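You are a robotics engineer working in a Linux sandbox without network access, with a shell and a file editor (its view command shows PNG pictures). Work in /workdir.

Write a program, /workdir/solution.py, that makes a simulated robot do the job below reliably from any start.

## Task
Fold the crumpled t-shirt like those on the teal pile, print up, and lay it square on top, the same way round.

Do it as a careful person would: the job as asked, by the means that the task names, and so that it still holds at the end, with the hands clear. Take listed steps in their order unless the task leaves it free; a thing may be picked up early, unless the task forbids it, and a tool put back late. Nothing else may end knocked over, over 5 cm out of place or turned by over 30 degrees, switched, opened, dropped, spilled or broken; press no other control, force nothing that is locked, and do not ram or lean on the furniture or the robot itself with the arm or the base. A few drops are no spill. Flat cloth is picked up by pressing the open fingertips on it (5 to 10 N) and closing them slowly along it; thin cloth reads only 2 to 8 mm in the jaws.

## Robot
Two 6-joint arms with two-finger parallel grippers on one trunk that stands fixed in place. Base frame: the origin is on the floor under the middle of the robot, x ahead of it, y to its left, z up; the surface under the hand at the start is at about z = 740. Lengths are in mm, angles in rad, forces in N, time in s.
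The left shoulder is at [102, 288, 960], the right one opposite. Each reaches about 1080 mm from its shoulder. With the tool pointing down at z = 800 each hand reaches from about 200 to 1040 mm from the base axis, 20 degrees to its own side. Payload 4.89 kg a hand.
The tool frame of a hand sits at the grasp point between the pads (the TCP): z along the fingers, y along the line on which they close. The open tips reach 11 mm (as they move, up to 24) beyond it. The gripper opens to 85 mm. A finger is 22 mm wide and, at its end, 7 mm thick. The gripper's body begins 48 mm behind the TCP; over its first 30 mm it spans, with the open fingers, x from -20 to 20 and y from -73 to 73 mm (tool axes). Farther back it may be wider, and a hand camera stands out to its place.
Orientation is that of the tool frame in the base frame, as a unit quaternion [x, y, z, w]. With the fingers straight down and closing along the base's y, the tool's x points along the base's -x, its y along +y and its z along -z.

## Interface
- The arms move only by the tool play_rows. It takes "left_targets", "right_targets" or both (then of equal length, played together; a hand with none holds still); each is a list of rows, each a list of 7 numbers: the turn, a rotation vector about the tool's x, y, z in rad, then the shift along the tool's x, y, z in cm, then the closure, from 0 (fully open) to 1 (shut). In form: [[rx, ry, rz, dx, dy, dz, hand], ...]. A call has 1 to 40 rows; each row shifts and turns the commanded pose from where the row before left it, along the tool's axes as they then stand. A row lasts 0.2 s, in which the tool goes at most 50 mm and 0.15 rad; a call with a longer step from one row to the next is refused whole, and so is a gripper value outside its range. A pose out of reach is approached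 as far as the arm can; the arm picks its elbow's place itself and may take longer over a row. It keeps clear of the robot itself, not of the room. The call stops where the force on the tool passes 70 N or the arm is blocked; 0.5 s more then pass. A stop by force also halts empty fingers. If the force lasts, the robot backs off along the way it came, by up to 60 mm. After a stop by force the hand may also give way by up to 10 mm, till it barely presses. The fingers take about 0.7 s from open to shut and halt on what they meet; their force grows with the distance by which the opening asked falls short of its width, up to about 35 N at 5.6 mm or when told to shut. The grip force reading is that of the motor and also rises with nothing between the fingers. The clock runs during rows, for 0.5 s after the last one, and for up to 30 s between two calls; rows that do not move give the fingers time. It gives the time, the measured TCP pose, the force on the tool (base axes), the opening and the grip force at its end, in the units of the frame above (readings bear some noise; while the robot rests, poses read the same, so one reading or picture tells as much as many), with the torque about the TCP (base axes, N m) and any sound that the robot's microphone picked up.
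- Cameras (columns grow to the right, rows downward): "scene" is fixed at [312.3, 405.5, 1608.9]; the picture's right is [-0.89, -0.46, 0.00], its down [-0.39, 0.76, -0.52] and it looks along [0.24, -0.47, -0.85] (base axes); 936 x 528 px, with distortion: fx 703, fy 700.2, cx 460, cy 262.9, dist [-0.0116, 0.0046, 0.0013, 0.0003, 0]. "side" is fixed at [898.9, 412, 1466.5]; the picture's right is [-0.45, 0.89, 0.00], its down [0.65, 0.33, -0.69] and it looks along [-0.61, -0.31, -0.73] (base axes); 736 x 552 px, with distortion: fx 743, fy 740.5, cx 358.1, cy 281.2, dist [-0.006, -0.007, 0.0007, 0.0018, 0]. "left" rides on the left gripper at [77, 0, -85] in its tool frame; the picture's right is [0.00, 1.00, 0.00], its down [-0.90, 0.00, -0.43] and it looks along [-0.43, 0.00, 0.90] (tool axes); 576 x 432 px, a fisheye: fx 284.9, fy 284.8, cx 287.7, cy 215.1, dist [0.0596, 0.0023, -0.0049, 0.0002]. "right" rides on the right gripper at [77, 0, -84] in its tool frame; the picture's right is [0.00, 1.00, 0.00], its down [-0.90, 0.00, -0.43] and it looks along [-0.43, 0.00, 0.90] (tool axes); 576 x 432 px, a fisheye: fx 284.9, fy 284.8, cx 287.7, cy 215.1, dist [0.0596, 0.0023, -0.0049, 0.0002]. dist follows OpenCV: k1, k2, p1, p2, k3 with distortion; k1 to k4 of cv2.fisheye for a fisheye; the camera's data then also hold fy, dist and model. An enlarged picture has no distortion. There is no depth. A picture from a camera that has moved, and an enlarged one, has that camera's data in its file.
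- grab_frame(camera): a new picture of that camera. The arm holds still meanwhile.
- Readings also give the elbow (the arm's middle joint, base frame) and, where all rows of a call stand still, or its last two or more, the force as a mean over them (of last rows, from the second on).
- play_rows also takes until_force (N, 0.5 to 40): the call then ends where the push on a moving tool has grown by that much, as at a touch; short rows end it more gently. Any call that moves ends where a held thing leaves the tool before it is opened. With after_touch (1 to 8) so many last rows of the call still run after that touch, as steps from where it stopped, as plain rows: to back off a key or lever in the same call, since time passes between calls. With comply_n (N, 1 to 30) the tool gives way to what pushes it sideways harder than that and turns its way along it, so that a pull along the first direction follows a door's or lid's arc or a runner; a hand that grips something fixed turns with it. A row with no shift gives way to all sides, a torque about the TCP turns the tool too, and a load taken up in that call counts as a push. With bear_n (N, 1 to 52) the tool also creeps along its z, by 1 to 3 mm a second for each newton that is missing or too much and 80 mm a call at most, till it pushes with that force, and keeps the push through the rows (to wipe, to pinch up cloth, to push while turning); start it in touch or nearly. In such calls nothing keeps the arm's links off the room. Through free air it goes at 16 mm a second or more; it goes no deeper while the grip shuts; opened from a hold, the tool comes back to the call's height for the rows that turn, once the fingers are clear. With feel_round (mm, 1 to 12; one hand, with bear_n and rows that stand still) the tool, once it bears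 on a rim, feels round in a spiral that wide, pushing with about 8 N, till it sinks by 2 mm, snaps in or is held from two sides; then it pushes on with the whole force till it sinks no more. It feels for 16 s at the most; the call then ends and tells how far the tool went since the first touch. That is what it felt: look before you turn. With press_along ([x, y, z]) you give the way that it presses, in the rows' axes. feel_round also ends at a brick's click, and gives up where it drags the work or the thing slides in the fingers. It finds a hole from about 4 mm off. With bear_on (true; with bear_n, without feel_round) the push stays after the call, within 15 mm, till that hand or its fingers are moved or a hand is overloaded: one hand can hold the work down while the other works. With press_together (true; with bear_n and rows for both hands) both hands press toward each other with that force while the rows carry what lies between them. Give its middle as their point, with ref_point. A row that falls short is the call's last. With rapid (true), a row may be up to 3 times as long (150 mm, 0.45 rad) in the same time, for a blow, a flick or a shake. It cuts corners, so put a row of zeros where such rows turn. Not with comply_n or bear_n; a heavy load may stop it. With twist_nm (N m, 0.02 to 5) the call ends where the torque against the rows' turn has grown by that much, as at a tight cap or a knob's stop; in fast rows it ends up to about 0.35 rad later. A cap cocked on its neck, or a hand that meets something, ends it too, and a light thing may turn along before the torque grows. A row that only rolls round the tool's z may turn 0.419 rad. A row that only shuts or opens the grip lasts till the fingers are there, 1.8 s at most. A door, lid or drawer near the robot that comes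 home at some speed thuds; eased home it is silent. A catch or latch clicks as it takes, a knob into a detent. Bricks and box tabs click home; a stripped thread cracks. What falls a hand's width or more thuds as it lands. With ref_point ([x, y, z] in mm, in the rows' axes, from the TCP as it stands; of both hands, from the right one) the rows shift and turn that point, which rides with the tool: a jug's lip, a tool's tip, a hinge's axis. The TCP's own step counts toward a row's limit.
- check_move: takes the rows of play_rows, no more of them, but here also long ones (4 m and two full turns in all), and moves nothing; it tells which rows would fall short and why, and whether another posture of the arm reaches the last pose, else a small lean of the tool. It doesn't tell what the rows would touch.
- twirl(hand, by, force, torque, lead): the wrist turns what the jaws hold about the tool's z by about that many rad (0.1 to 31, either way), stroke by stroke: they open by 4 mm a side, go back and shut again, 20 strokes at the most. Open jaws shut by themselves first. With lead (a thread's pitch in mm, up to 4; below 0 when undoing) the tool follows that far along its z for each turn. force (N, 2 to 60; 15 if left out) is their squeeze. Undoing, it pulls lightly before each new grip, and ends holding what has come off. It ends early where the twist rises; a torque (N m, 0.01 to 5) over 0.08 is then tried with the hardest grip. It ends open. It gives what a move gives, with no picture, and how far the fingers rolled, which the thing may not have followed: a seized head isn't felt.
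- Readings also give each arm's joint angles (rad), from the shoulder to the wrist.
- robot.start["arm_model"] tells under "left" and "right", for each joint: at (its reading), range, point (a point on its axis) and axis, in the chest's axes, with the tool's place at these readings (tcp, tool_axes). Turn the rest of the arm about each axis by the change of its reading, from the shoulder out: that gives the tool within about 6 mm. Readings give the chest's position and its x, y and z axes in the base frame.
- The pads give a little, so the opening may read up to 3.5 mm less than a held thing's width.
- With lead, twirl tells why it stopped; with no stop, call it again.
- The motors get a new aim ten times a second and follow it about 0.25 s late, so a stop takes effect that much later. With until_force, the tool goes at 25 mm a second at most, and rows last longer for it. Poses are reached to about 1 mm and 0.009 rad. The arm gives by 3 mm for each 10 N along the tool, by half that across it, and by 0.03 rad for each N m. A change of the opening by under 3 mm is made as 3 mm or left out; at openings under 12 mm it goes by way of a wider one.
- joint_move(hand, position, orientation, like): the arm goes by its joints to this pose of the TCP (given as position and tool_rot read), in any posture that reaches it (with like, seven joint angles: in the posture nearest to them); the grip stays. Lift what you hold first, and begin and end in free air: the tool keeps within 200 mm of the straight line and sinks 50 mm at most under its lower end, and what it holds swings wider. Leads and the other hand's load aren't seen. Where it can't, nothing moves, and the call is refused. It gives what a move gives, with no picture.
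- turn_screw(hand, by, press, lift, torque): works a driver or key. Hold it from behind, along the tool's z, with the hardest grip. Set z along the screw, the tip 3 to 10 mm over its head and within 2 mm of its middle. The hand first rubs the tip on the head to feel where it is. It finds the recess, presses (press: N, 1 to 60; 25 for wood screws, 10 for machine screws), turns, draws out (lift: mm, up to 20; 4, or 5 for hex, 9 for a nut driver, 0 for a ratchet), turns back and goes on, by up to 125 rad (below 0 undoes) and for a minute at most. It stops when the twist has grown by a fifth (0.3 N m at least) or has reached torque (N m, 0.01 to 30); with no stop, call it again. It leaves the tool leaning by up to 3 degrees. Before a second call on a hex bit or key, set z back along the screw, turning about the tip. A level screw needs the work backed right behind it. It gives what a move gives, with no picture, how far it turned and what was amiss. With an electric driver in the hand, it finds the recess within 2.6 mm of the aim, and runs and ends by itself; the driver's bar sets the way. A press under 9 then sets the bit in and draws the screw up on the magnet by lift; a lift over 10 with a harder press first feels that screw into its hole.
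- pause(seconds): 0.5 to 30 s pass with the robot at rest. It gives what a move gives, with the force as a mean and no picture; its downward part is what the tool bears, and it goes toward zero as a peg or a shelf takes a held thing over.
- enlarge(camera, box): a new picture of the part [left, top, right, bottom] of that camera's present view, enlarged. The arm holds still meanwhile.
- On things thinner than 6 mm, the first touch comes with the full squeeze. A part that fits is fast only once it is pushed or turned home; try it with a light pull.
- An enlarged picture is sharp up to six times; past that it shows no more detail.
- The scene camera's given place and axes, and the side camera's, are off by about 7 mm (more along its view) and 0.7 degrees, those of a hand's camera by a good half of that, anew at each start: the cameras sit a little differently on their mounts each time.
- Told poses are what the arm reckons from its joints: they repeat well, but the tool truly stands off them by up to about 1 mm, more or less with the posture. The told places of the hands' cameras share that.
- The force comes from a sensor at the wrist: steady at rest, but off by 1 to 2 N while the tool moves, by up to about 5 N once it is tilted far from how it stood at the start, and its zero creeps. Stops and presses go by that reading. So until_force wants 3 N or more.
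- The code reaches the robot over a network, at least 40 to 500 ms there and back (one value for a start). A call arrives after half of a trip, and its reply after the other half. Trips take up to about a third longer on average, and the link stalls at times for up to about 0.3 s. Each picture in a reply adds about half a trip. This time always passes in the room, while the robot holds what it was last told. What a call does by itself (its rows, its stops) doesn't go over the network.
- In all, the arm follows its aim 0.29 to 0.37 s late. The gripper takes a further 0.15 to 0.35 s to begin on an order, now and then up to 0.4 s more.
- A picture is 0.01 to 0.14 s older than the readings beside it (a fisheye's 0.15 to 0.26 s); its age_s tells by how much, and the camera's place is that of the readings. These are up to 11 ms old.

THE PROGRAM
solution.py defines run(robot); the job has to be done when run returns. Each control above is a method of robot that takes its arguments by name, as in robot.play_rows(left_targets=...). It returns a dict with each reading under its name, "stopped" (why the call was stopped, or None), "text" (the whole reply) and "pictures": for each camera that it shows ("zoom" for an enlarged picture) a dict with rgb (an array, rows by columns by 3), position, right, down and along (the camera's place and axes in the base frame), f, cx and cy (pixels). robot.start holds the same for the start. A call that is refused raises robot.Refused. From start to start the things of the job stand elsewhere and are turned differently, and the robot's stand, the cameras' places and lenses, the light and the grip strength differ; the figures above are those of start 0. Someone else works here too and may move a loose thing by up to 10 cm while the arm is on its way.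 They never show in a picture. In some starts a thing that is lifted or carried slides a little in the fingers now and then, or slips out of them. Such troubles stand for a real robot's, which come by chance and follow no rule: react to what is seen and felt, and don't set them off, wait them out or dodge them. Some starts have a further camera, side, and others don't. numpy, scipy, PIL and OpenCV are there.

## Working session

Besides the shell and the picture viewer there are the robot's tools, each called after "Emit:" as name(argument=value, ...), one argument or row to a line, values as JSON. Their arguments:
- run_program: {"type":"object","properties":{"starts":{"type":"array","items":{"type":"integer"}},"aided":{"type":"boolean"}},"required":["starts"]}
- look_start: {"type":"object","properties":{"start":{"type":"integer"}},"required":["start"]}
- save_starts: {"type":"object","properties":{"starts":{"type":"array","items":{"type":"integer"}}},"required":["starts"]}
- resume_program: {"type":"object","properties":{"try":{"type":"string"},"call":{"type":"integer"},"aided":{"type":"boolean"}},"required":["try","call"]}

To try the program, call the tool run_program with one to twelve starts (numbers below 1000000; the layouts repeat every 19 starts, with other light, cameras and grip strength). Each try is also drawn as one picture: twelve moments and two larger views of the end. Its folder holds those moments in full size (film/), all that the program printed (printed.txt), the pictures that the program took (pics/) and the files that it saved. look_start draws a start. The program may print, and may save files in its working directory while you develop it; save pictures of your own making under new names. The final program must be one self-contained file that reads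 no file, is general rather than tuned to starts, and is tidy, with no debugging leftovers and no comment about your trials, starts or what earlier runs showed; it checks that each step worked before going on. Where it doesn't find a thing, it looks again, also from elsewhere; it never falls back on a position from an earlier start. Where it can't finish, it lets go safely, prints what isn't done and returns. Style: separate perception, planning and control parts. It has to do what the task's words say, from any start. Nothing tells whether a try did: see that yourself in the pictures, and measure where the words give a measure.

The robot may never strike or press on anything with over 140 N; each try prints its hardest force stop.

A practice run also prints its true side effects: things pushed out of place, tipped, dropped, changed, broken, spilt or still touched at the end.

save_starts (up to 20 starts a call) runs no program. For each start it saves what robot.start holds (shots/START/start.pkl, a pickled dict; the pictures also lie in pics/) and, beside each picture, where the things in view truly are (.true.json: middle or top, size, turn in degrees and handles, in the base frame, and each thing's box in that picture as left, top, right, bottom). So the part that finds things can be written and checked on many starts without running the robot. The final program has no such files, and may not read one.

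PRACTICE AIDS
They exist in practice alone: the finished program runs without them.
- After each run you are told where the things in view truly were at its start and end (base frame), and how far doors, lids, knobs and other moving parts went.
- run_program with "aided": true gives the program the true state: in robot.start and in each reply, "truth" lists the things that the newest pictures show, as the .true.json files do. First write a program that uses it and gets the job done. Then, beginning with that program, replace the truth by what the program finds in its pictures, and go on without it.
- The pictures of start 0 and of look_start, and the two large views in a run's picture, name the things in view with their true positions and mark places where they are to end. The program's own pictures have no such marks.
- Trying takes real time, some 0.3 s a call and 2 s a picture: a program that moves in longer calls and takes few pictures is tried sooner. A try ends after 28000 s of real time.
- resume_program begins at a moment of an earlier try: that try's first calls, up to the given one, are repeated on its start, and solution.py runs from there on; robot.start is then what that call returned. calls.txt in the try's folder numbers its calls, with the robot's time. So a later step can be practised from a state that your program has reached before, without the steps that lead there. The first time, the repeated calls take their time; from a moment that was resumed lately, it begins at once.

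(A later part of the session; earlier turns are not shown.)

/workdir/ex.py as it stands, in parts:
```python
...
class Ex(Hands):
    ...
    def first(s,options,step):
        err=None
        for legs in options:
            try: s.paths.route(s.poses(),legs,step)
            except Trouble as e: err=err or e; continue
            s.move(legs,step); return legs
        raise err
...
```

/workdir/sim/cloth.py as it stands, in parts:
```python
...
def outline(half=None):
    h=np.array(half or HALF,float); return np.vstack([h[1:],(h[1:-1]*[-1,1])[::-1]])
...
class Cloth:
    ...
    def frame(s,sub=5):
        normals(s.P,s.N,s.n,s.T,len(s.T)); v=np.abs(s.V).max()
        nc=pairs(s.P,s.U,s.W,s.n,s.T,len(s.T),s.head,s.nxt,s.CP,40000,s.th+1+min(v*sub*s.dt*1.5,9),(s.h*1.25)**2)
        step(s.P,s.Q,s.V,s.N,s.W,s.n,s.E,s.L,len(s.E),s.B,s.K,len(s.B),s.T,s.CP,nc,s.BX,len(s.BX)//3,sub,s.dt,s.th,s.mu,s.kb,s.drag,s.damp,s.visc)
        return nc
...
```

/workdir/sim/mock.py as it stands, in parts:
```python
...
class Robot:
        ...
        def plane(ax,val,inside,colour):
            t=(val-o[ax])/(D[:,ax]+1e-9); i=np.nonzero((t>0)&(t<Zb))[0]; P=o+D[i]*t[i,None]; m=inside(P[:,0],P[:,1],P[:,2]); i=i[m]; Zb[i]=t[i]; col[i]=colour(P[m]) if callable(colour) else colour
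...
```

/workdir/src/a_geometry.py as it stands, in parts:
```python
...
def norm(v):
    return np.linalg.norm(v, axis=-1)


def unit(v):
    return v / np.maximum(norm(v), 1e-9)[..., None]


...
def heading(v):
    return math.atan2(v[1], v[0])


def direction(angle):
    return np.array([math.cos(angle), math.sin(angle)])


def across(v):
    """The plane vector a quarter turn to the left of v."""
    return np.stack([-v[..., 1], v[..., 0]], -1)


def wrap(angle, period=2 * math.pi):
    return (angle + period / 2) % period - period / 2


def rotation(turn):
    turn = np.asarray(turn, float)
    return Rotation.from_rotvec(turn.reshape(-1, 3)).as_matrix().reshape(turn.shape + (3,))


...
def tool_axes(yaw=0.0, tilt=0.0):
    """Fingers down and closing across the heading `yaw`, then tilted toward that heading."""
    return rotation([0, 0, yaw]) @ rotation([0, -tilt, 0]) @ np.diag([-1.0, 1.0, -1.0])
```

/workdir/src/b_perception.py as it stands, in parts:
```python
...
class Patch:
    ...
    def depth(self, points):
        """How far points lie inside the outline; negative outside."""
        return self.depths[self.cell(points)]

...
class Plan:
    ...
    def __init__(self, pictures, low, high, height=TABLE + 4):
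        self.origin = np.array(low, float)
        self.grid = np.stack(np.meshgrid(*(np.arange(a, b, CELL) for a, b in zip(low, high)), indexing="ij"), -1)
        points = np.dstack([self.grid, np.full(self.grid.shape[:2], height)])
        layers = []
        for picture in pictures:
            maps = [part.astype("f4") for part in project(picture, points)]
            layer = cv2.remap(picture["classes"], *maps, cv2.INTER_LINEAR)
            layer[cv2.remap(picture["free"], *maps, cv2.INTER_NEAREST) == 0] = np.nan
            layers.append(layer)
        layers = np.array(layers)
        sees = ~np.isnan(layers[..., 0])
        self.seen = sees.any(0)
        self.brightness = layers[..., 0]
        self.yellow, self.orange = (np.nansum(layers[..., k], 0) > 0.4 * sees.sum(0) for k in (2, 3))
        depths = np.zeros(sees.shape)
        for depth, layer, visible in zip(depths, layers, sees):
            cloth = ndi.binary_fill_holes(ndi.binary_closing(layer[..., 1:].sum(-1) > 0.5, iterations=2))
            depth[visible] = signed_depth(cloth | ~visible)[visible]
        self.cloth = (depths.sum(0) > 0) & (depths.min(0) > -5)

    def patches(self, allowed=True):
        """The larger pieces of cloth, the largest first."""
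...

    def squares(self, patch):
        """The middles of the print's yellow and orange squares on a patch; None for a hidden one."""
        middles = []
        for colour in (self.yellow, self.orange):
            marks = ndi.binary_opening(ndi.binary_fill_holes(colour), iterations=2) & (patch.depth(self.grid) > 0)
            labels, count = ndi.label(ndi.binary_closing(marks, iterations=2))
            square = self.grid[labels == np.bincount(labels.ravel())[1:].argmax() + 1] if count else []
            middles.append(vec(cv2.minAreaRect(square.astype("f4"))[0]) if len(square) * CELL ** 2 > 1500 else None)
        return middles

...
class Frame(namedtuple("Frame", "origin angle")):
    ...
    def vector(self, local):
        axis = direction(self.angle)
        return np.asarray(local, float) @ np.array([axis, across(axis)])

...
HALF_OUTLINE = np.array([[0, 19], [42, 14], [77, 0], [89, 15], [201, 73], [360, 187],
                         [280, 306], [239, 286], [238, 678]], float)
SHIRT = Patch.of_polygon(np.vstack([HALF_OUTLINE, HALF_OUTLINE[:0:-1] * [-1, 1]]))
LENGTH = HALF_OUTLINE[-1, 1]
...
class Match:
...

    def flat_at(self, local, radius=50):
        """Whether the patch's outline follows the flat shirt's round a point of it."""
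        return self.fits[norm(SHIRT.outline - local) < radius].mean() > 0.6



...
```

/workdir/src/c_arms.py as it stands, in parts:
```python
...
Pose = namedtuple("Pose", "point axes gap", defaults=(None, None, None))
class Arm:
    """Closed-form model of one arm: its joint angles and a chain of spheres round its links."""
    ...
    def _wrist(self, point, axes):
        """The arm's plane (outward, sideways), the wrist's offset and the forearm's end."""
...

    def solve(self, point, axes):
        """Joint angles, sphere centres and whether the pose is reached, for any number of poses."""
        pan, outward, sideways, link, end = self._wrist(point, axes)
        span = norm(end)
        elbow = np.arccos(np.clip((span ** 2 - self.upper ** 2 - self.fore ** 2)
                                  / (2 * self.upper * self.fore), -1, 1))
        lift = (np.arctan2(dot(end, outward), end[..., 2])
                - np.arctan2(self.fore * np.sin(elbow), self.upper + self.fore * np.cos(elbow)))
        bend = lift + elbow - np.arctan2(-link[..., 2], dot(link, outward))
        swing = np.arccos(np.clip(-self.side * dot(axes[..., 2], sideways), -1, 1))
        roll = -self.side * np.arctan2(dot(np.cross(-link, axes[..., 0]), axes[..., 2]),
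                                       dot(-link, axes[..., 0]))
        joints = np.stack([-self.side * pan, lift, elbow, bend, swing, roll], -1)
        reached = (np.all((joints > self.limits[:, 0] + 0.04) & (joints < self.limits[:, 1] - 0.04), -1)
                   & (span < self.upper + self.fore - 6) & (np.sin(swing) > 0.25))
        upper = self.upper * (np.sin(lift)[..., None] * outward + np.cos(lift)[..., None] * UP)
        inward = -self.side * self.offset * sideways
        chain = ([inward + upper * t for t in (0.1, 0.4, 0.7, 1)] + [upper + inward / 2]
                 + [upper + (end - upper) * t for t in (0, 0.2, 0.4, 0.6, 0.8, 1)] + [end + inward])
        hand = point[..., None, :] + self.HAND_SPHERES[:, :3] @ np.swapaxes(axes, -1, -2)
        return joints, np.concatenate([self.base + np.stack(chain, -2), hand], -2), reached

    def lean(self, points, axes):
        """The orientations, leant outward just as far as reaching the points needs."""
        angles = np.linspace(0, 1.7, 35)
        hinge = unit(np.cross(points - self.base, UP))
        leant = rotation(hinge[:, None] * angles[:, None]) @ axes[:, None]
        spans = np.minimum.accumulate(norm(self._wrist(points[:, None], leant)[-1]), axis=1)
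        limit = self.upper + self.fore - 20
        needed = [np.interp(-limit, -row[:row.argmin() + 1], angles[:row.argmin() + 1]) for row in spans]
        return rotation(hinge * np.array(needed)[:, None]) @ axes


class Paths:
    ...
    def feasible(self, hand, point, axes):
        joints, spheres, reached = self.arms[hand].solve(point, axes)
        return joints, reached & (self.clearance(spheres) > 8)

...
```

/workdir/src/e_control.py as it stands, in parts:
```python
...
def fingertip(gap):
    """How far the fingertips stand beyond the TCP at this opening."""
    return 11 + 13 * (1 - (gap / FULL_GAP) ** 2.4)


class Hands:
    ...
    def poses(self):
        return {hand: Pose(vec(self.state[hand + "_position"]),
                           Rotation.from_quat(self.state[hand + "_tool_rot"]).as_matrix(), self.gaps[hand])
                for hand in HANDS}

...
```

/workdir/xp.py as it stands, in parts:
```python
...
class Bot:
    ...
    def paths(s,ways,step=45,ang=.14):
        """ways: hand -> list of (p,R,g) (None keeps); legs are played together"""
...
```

View /workdir/v/a.png

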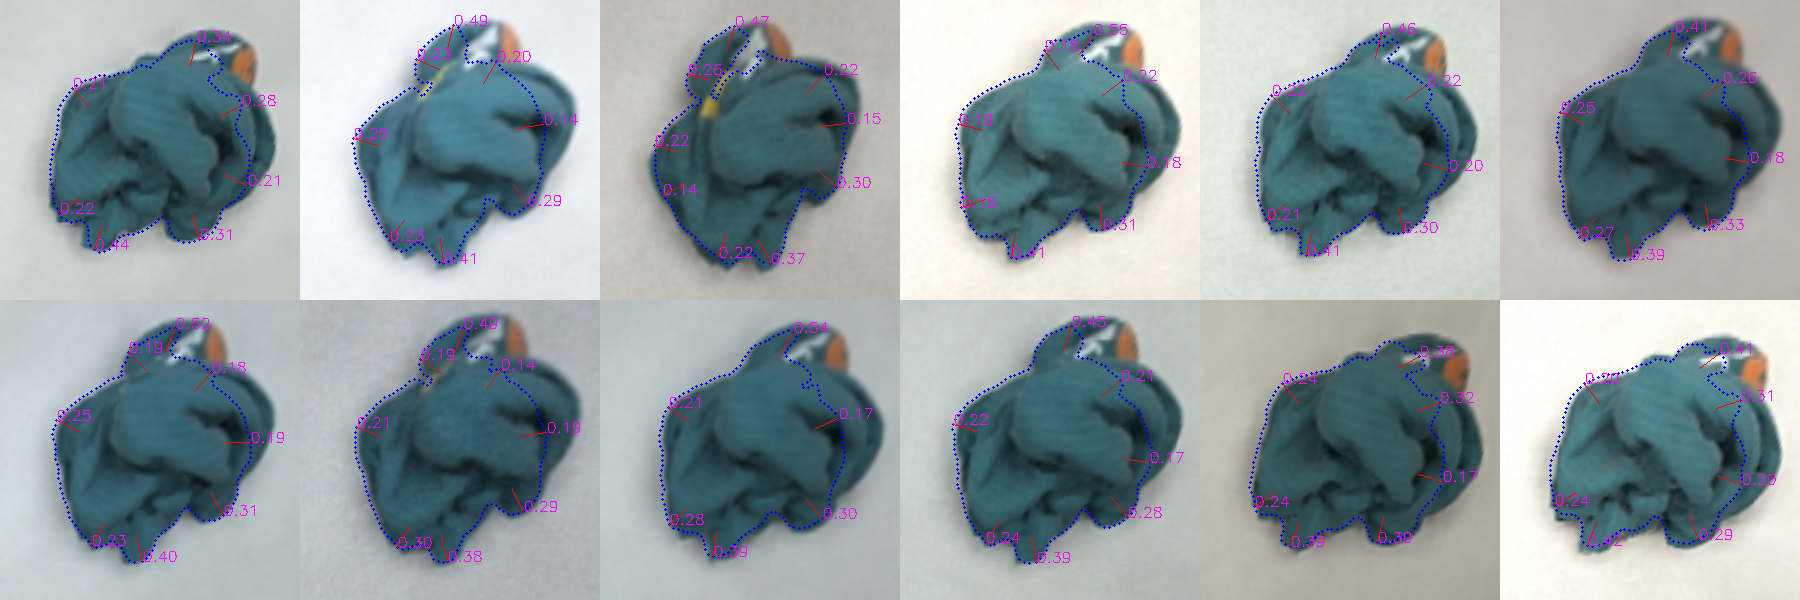

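```bash
cd /workdir; export OMP_NUM_THREADS=1
python3 - <<'E'
s=open('src/b_perception.py').read()
s=s.replace('''        self.cloth = (depths.sum(0) > 0) & (depths.min(0) > -5)
''','''        self.cloth = (depths.sum(0) > 0) & (depths.min(0) > -5)
        self.parallax = np.ptp(depths, axis=0) * sees.all(0)
''')
s=s.replace('''    def squares(self, patch):''','''    def parallax_at(self, point):
        """How far the pictures disagree about the outline here: little where it lies on the plane."""
        return self.parallax[norm(self.grid - point) < 25].mean()

    def squares(self, patch):''')
s=s.replace('''    def flat_at(self, local, radius=50):
        """Whether the patch's outline follows the flat shirt's round a point of it."""
        return self.fits[norm(SHIRT.outline - local) < radius].mean() > 0.6
''','''    def flatness(self, local, radius=50):
        """The share of the flat shirt's outline round a point of it that the patch follows."""
        return self.fits[norm(SHIRT.outline - local) < radius].mean()
''')
open('src/b_perception.py','w').write(s)
E
cat > src/d_plans.py <<'E'
# --------------------------------------------------------------------------
# Planning: where to take the cloth
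# --------------------------------------------------------------------------

Spot = namedtuple("Spot", "point inward")        # a place to pinch, and the line on which the fingers close
Hold = namedtuple("Hold", "name spots span depth")  # two spots, the cloth between them and how far it hangs

SHOULDER, ARMPIT, HEM_CORNER = HALF_OUTLINE[[4, 7, 8]]
INSET = 15.0


def tip_spot(tip):
    return Spot(tip[0] + 18 * tip[1], tip[1])


def edge_spot(match, local, inward, inset=INSET):
    """The spot on the patch's real edge next to a point of the flat shirt's outline."""
    inward = match.frame.vector(unit(vec(inward)))
    line = match.frame.point(local) + np.arange(-25, 26)[:, None] * inward
    return Spot(line[np.argmax(match.patch.depth(line) > 0)] + inset * inward, inward)


def hem_corner(match, side):
    """The spot at a hem corner that lies flat or, crumpled, ends a flat side seam or hem."""
    corner = HEM_CORNER * [side, 1]
    if max(match.flatness(corner - step, 100) for step in ([0, 160], [160 * side, 0])) < 0.6:
        return None
    tips = [tip for tip in match.patch.tips() if norm(tip[0] - match.frame.point(corner)) < 70]
    return tip_spot(tips[0]) if tips else None


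def shoulder(match, side):
    point = SHOULDER * [side, 1]
    return edge_spot(match, point, [-0.5 * side, 0.87]) if match.flatness(point) > 0.6 else None


def fold_line_holds(match, width):
    """Both ends of a side fold, where the shirt lies print up and flat round them."""
    top = np.interp(width / 2, *HALF_OUTLINE[:6].T)
    for side in (1, -1):
        ends = np.array([[side * width / 2, top], [side * width / 2, LENGTH]])
        if match.print_up and min(match.flatness(end) for end in ends) > 0.6:
            spots = [edge_spot(match, end, [0, way]) for end, way in zip(ends, (1, -1))]
            yield Hold("side fold", spots, LENGTH - top, width / 2 + HALF_OUTLINE[:, 0].max())


def spreading_holds(match):
    """Pairs of recognised places from which the shirt hangs open, the most useful first."""
    hems, shoulders = ([find(match, side) for side in (1, -1)] for find in (hem_corner, shoulder))
    holds = [Hold("side", pair, norm(HEM_CORNER - SHOULDER), 570) for pair in zip(hems, shoulders)]
    holds += [Hold("shoulders", shoulders, 2 * SHOULDER[0], 620), Hold("hem", hems, 2 * HEM_CORNER[0], LENGTH)]
    return [hold for hold in holds if all(hold.spots)]


def loose_tips(plan, patch):
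    """The jutting points of a heap, those that are sharp and lie on the table first."""
    tips = sorted(patch.tips(), key=lambda tip: plan.parallax_at(tip[0]) / 60 - tip[2] - 0.1 * tip[1][0])
    return [tip_spot(tip) for tip in tips]


def tail_spot(patch, held):
    """The end of a drawn-out bundle that is farthest from the hand that holds it."""
    end = patch.outline[norm(patch.outline - held).argmax()]
    return tip_spot((end, unit(patch.points[norm(patch.points - end) < 50].mean(0) - end)))


# --------------------------------------------------------------------------
# Planning: how the hands get there
# --------------------------------------------------------------------------

def fingertip(gap):
    """How far the fingertips stand beyond the TCP at this opening."""
    return 11 + 13 * (1 - (gap / FULL_GAP) ** 2.4)


def yaw_of(axes):
    return wrap(heading(axes[:, 1]) - math.pi / 2)


def view_pose(eye, pitch):
    """The open hand's pose whose camera stands at `eye` and looks `pitch` ahead of straight down."""
    axes = tool_axes(0, pitch - 0.44)
    return Pose(vec(eye) - axes @ [77, 0, -85], axes, FULL_GAP)


def pinch_poses(paths, hand, spot, floor, gap, turn, care):
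    """Poses with both fingertips on a spot that stay comfortable after a turn; with costs and spheres."""
    skew, flip, tilt = (part.ravel() for part in np.meshgrid(
        np.arange(-5, 5) * math.pi / 10, [1, -1], np.arange(-5, 6) * 0.15))
    yaw = wrap(heading(spot.inward) + flip * math.pi / 2 + skew)
    axes = rotation(yaw[:, None] * UP) @ rotation(tilt[:, None] * [0, -1, 0]) @ tool_axes()
    points = vec(spot.point, floor) - fingertip(gap) * axes[..., 2] + 11 * abs(axes[:, 2, :1]) * UP
    joints, usable = paths.feasible(hand, points, axes)
    usable &= paths.feasible(hand, points + 80 * UP, axes)[1] & (abs(yaw + turn) < 2.2)
    usable &= paths.arms[hand].slack(points, axes) > 22
    costs = care * abs(skew) + 1.5 * abs(tilt) + 0.1 * abs(joints[:, 5]) + 0.2 * abs(yaw + turn)
    return costs[usable], points[usable], axes[usable], paths.arms[hand].solve(points, axes)[1][usable]


def pinch_choices(paths, spots, floor, gap, turn, care):
    """Poses (hand -> Pose) for pinching the spots (hand -> Spot) at once, with their cost, the best first."""
    costs, points, axes, spheres = zip(*(pinch_poses(paths, hand, spot, floor, gap, turn, care)
                                         for hand, spot in spots.items()))
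    total = costs[0]
    if len(spots) == 2:
        apart = norm(spheres[0][:, None, 4:, None] - spheres[1][:, None, 4:]) - Arm.RADII[4:, None] - Arm.RADII[4:]
        apart = apart.min((2, 3))
        total = costs[0][:, None] + costs[1] + 0.02 * np.maximum(90 - apart, 0) + np.where(apart < 35, np.inf, 0)
    for flat in np.argsort(total, None)[:24]:
        if total.flat[flat] < np.inf:
            picks = zip(spots, points, axes, np.unravel_index(flat, total.shape))
            yield total.flat[flat], {hand: Pose(p[k], a[k], gap) for hand, p, a, k in picks}


def shifted(poses, shift):
    return {hand: pose._replace(point=pose.point + shift) for hand, pose in poses.items()}


def approaches(now, poses):
    """Ways to hover over the poses: from above, or low from each hand's own side."""
    hover = shifted(poses, 30 * UP)
    yield [{hand: pose._replace(point=vec(pose.point[:2], np.clip(now[hand].point[2], *pose.point[2] + [50, 180])))
            for hand, pose in poses.items()}, hover]
    for spread in ((0, 200), (200, 0), (200, 200), (0, 350), (350, 0)) if len(poses) == 2 else ():
        yield [{hand: poses[hand]._replace(point=poses[hand].point + [0, SIDE[hand] * out, 130])
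                for hand, out in zip(HANDS, spread)}, shifted(poses, 80 * UP), hover]


class Line(namedtuple("Line", "span yaws")):
    """Both hands side by side with cloth between them."""

    def at(self, x, y, z, angle=0.0):
        half = self.span / 2 * across(direction(angle))
        return {hand: Pose(vec(vec(x, y) + SIDE[hand] * half, z), tool_axes(self.yaws[hand] + angle))
                for hand in HANDS}
E
python3 - <<'E'
s=open('/workdir/src/c_arms.py').read()
s=s.replace('''    def solve(self, point, axes):''','''    def slack(self, point, axes):
        """How much farther the arm could stretch at these poses."""
        return self.upper + self.fore - norm(self._wrist(point, axes)[-1])

    def solve(self, point, axes):''')
s=s.replace('''        spans = np.minimum.accumulate(norm(self._wrist(points[:, None], leant)[-1]), axis=1)
        limit = self.upper + self.fore - 20
        needed = [np.interp(-limit, -row[:row.argmin() + 1], angles[:row.argmin() + 1]) for row in spans]
''','''        slacks = np.maximum.accumulate(self.slack(points[:, None], leant), axis=1)
        needed = [np.interp(20, row[:row.argmax() + 1], angles[:row.argmax() + 1]) for row in slacks]
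''')
open('/workdir/src/c_arms.py','w').write(s)
E
cat runs/005_start9/log.txt | cut -c1-200 | sed -n 15,50p; head -c 1500 runs/005_start9/printed.txt
```

```text
#14 pic left [96, 28, 392, 144] open 0.31 own [[520, 540, 756], [632, 176, 749], [517, -92, 741], [464, 480, 773]] neck [481.0, 164.0, 764.0] top 808.0
#15 over n5 real 221 clk 28.9  l[542, 561, 791] F[0.2, 0.8, -0.1] gap 40.3 gf 0.1 r[527, -97, 792] F[0.0, -0.3, 0.4] gap 40.0 gf 0.1
#16 down n2 real 230 clk 30.1  l[541, 564, 769] F[0.4, 0.3, 3.3] gap 40.9 gf 0.2 r[526, -95, 768] F[-0.2, -0.6, 2.1] gap 40.0 gf 0.2
#17 pinch n2 real 248 clk 31.8  l[542, 564, 770] F[-0.7, 0.2, 8.3] gap 4.5 gf 45.1 r[526, -94, 768] F[0.7, 2.0, 7.6] gap 3.1 gf 44.1
#18 lift n6 real 282 clk 34.5  l[402, 397, 1347] F[-0.2, -0.4, -0.8] gap 4.5 gf 44.7 r[403, -262, 1348] F[-0.3, 0.5, -0.6] gap 3.1 gf 44.6
#19 stretch n6 real 303 clk 37.1 stopped in row 3 (left hand): the force on the tool changed by as much as was asked; the commanded pose now lies on the row's line, as far along as the tool got l[402,
     ["stopped in row 3 (left hand): the force on the tool changed by as much as was asked; the commanded pose now lies on the row's line, as far along as the tool got"]
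#20 stretch n2 real 311 clk 38.2  l[402, 436, 1346] F[0.1, -2.4, -0.8] gap 4.5 gf 44.8 r[403, -301, 1349] F[0.1, 2.4, -0.5] gap 3.1 gf 44.4
span 736.903833617386 [[0.12, -2.42, -0.86], [0.06, 2.33, -0.28]]
#21 pic scene  open 0.15 own [[381, 428, 1332], [426, 152, 1031], [396, -301, 1327], [371, 229, 880]] neck [382.0, -121.0, 1001.0] top 1353.0
#22 lay n11 real 342 clk 42.1  l[786, 425, 779] F[-0.1, -0.5, 1.5] gap 4.5 gf 44.9 r[787, -287, 779] F[0.0, 0.4, 0.1] gap 3.1 gf 45.4
#23 open n1 real 362 clk 44.4  l[786, 424, 779] F[0.4, 0.6, -0.2] gap 44.5 gf 0.1 r[787, -287, 779] F[0.3, -0.9, -0.4] gap 45.1 gf 0.1
#24 off n2 real 371 clk 45.5  l[786, 425, 868] F[0.5, 0.6, -0.4] gap 44.5 gf 0.0 r[788, -287, 869] F[0.5, 0.1, -0.1] gap 45.1 gf 0.0
#25 look n5 real 374 clk 47.1  l[471, 299, 1381] F[0.3, -0.4, -0.1] gap 85.1 gf 0.1 r[473, -163, 1381] F[0.6, -0.5, -0.9] gap 85.1 gf 0.1
#26 pic left  open 0.65 own [[771, 427, 775], [590, 158, 742], [788, -286, 752], [374, 233, 741]] neck [467.0, -120.0, 743.0] top 776.0
#27 pic right  open 0.65 own [[771, 427, 775], [590, 158, 742], [788, -286, 752], [374, 233, 741]] neck [467.0, -120.0, 743.0] top 776.0
#28 pic left [84, 4, 353, 204] open 0.65 own [[771, 427, 775], [590, 158, 742], [788, -286, 752], [374, 233, 741]] neck [467.0, -120.0, 743.0] top 776.0
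#29 over n6 real 391 clk 50.8  l[771, 407, 790] F[0.1, 0.1, -0.3] gap 40.0 gf 0.0 r[389, 228, 794] F[0.6, -0.1, 0.2] gap 39.5 gf 0.0
#30 down n2 real 402 clk 51.8  l[777, 410, 766] F[1.0, -0.9, 11.8] gap 40.9 gf 2.9 r[390, 227, 764] F[-0.4, -1.1, 9.6] gap 40.0 gf 0.9
#31 pinch n2 real 441 clk 55.5  l[777, 410, 769] F[-1.1, 1.4, 17.0] gap 4.8 gf 44.9 r[391, 227, 766] F[-0.2, -0.5, 10.9] gap 3.1 gf 44.8
#32 lift n9 real 470 clk 58.2  l[404, 280, 1505] F[-0.7, -0.6, -0.3] gap 4.5 gf 44.9 r[401, -145, 1507] F[-0.1, 0.1, -0.1] gap 3.1 gf 44.7
#33 stretch n5 real 487 clk 60.2 stopped in row 2 (left hand): the force on the tool changed by as much as was asked; the commanded pose now lies on the row's line, as far along as the tool got l[405,
     ["stopped in row 2 (left hand): the force on the tool changed by as much as was asked; the commanded pose now lies on the row's line, as far along as the tool got"]
#34 stretch n2 real 495 clk 61.3  l[405, 304, 1505] F[0.4, -2.7, -0.5] gap 4.5 gf 44.9 r[402, -168, 1507] F[0.5, 2.2, -0.7] gap 3.1 gf 44.7
span 471.8133635241799 [[0.24, -2.82, -0.47], [0.36, 2.14, -0.4]]
#35 pic scene  open 0.11 own [[392, 307, 1498], [468, 348, 1078], [451, 19, 871], [393, -177, 1490]] neck [455.0, -148.0, 1148.0] top 1504.0
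#36 lay n13 real 546 clk 65.6  l[881, 274, 779] F[-0.1, 0.8, 1.3] gap 4.5 gf 45.1 r[883, -139, 779] F[-0.4, -0.5, 0.8] gap 3.1 gf 45.1
#37 open n1 real 569 clk 68.1  l[882, 273, 777] F[0.0, 0.7, 0.7] gap 44.8 gf 0.0 r[882, -140, 777] F[0.6, -0.1, 0.4] gap 45.1 gf 0.0
#38 off n2 real 579 clk 69.2  l[882, 274, 866] F[0.3, 0.3, -0.7] gap 44.8 gf 0.0 r[882, -140, 867] F[0.2, -0.1, -0.4] gap 45.1 gf 0.1
#39 look n5 real 586 clk 71.8  l[475, 300, 1383] F[-0.1, -0.3, 0.4] gap 84.8 gf 0.1 r[473, -164, 1382] F[-0.7, -0.4, 0.0] gap 85.1 gf 0.0
#40 pic left  open 0.65 own [[879, 298, 786], [654, 298, 741], [454, 44, 749], [864, -147, 769]] neck [638.0, -186.0, 742.0] top 786.0
#41 pic right  open 0.65 own [[879, 298, 786], [654, 298, 741], [454, 44, 749], [864, -147, 769]] neck [638.0, -186.0, 742.0] top 786.0
#42 pic left [97, 20, 326, 235] open 0.65 own [[879, 298, 786], [654, 298, 741], [454, 44, 749], [864, -147, 769]] neck [638.0, -186.0, 742.0] top 786.0
```

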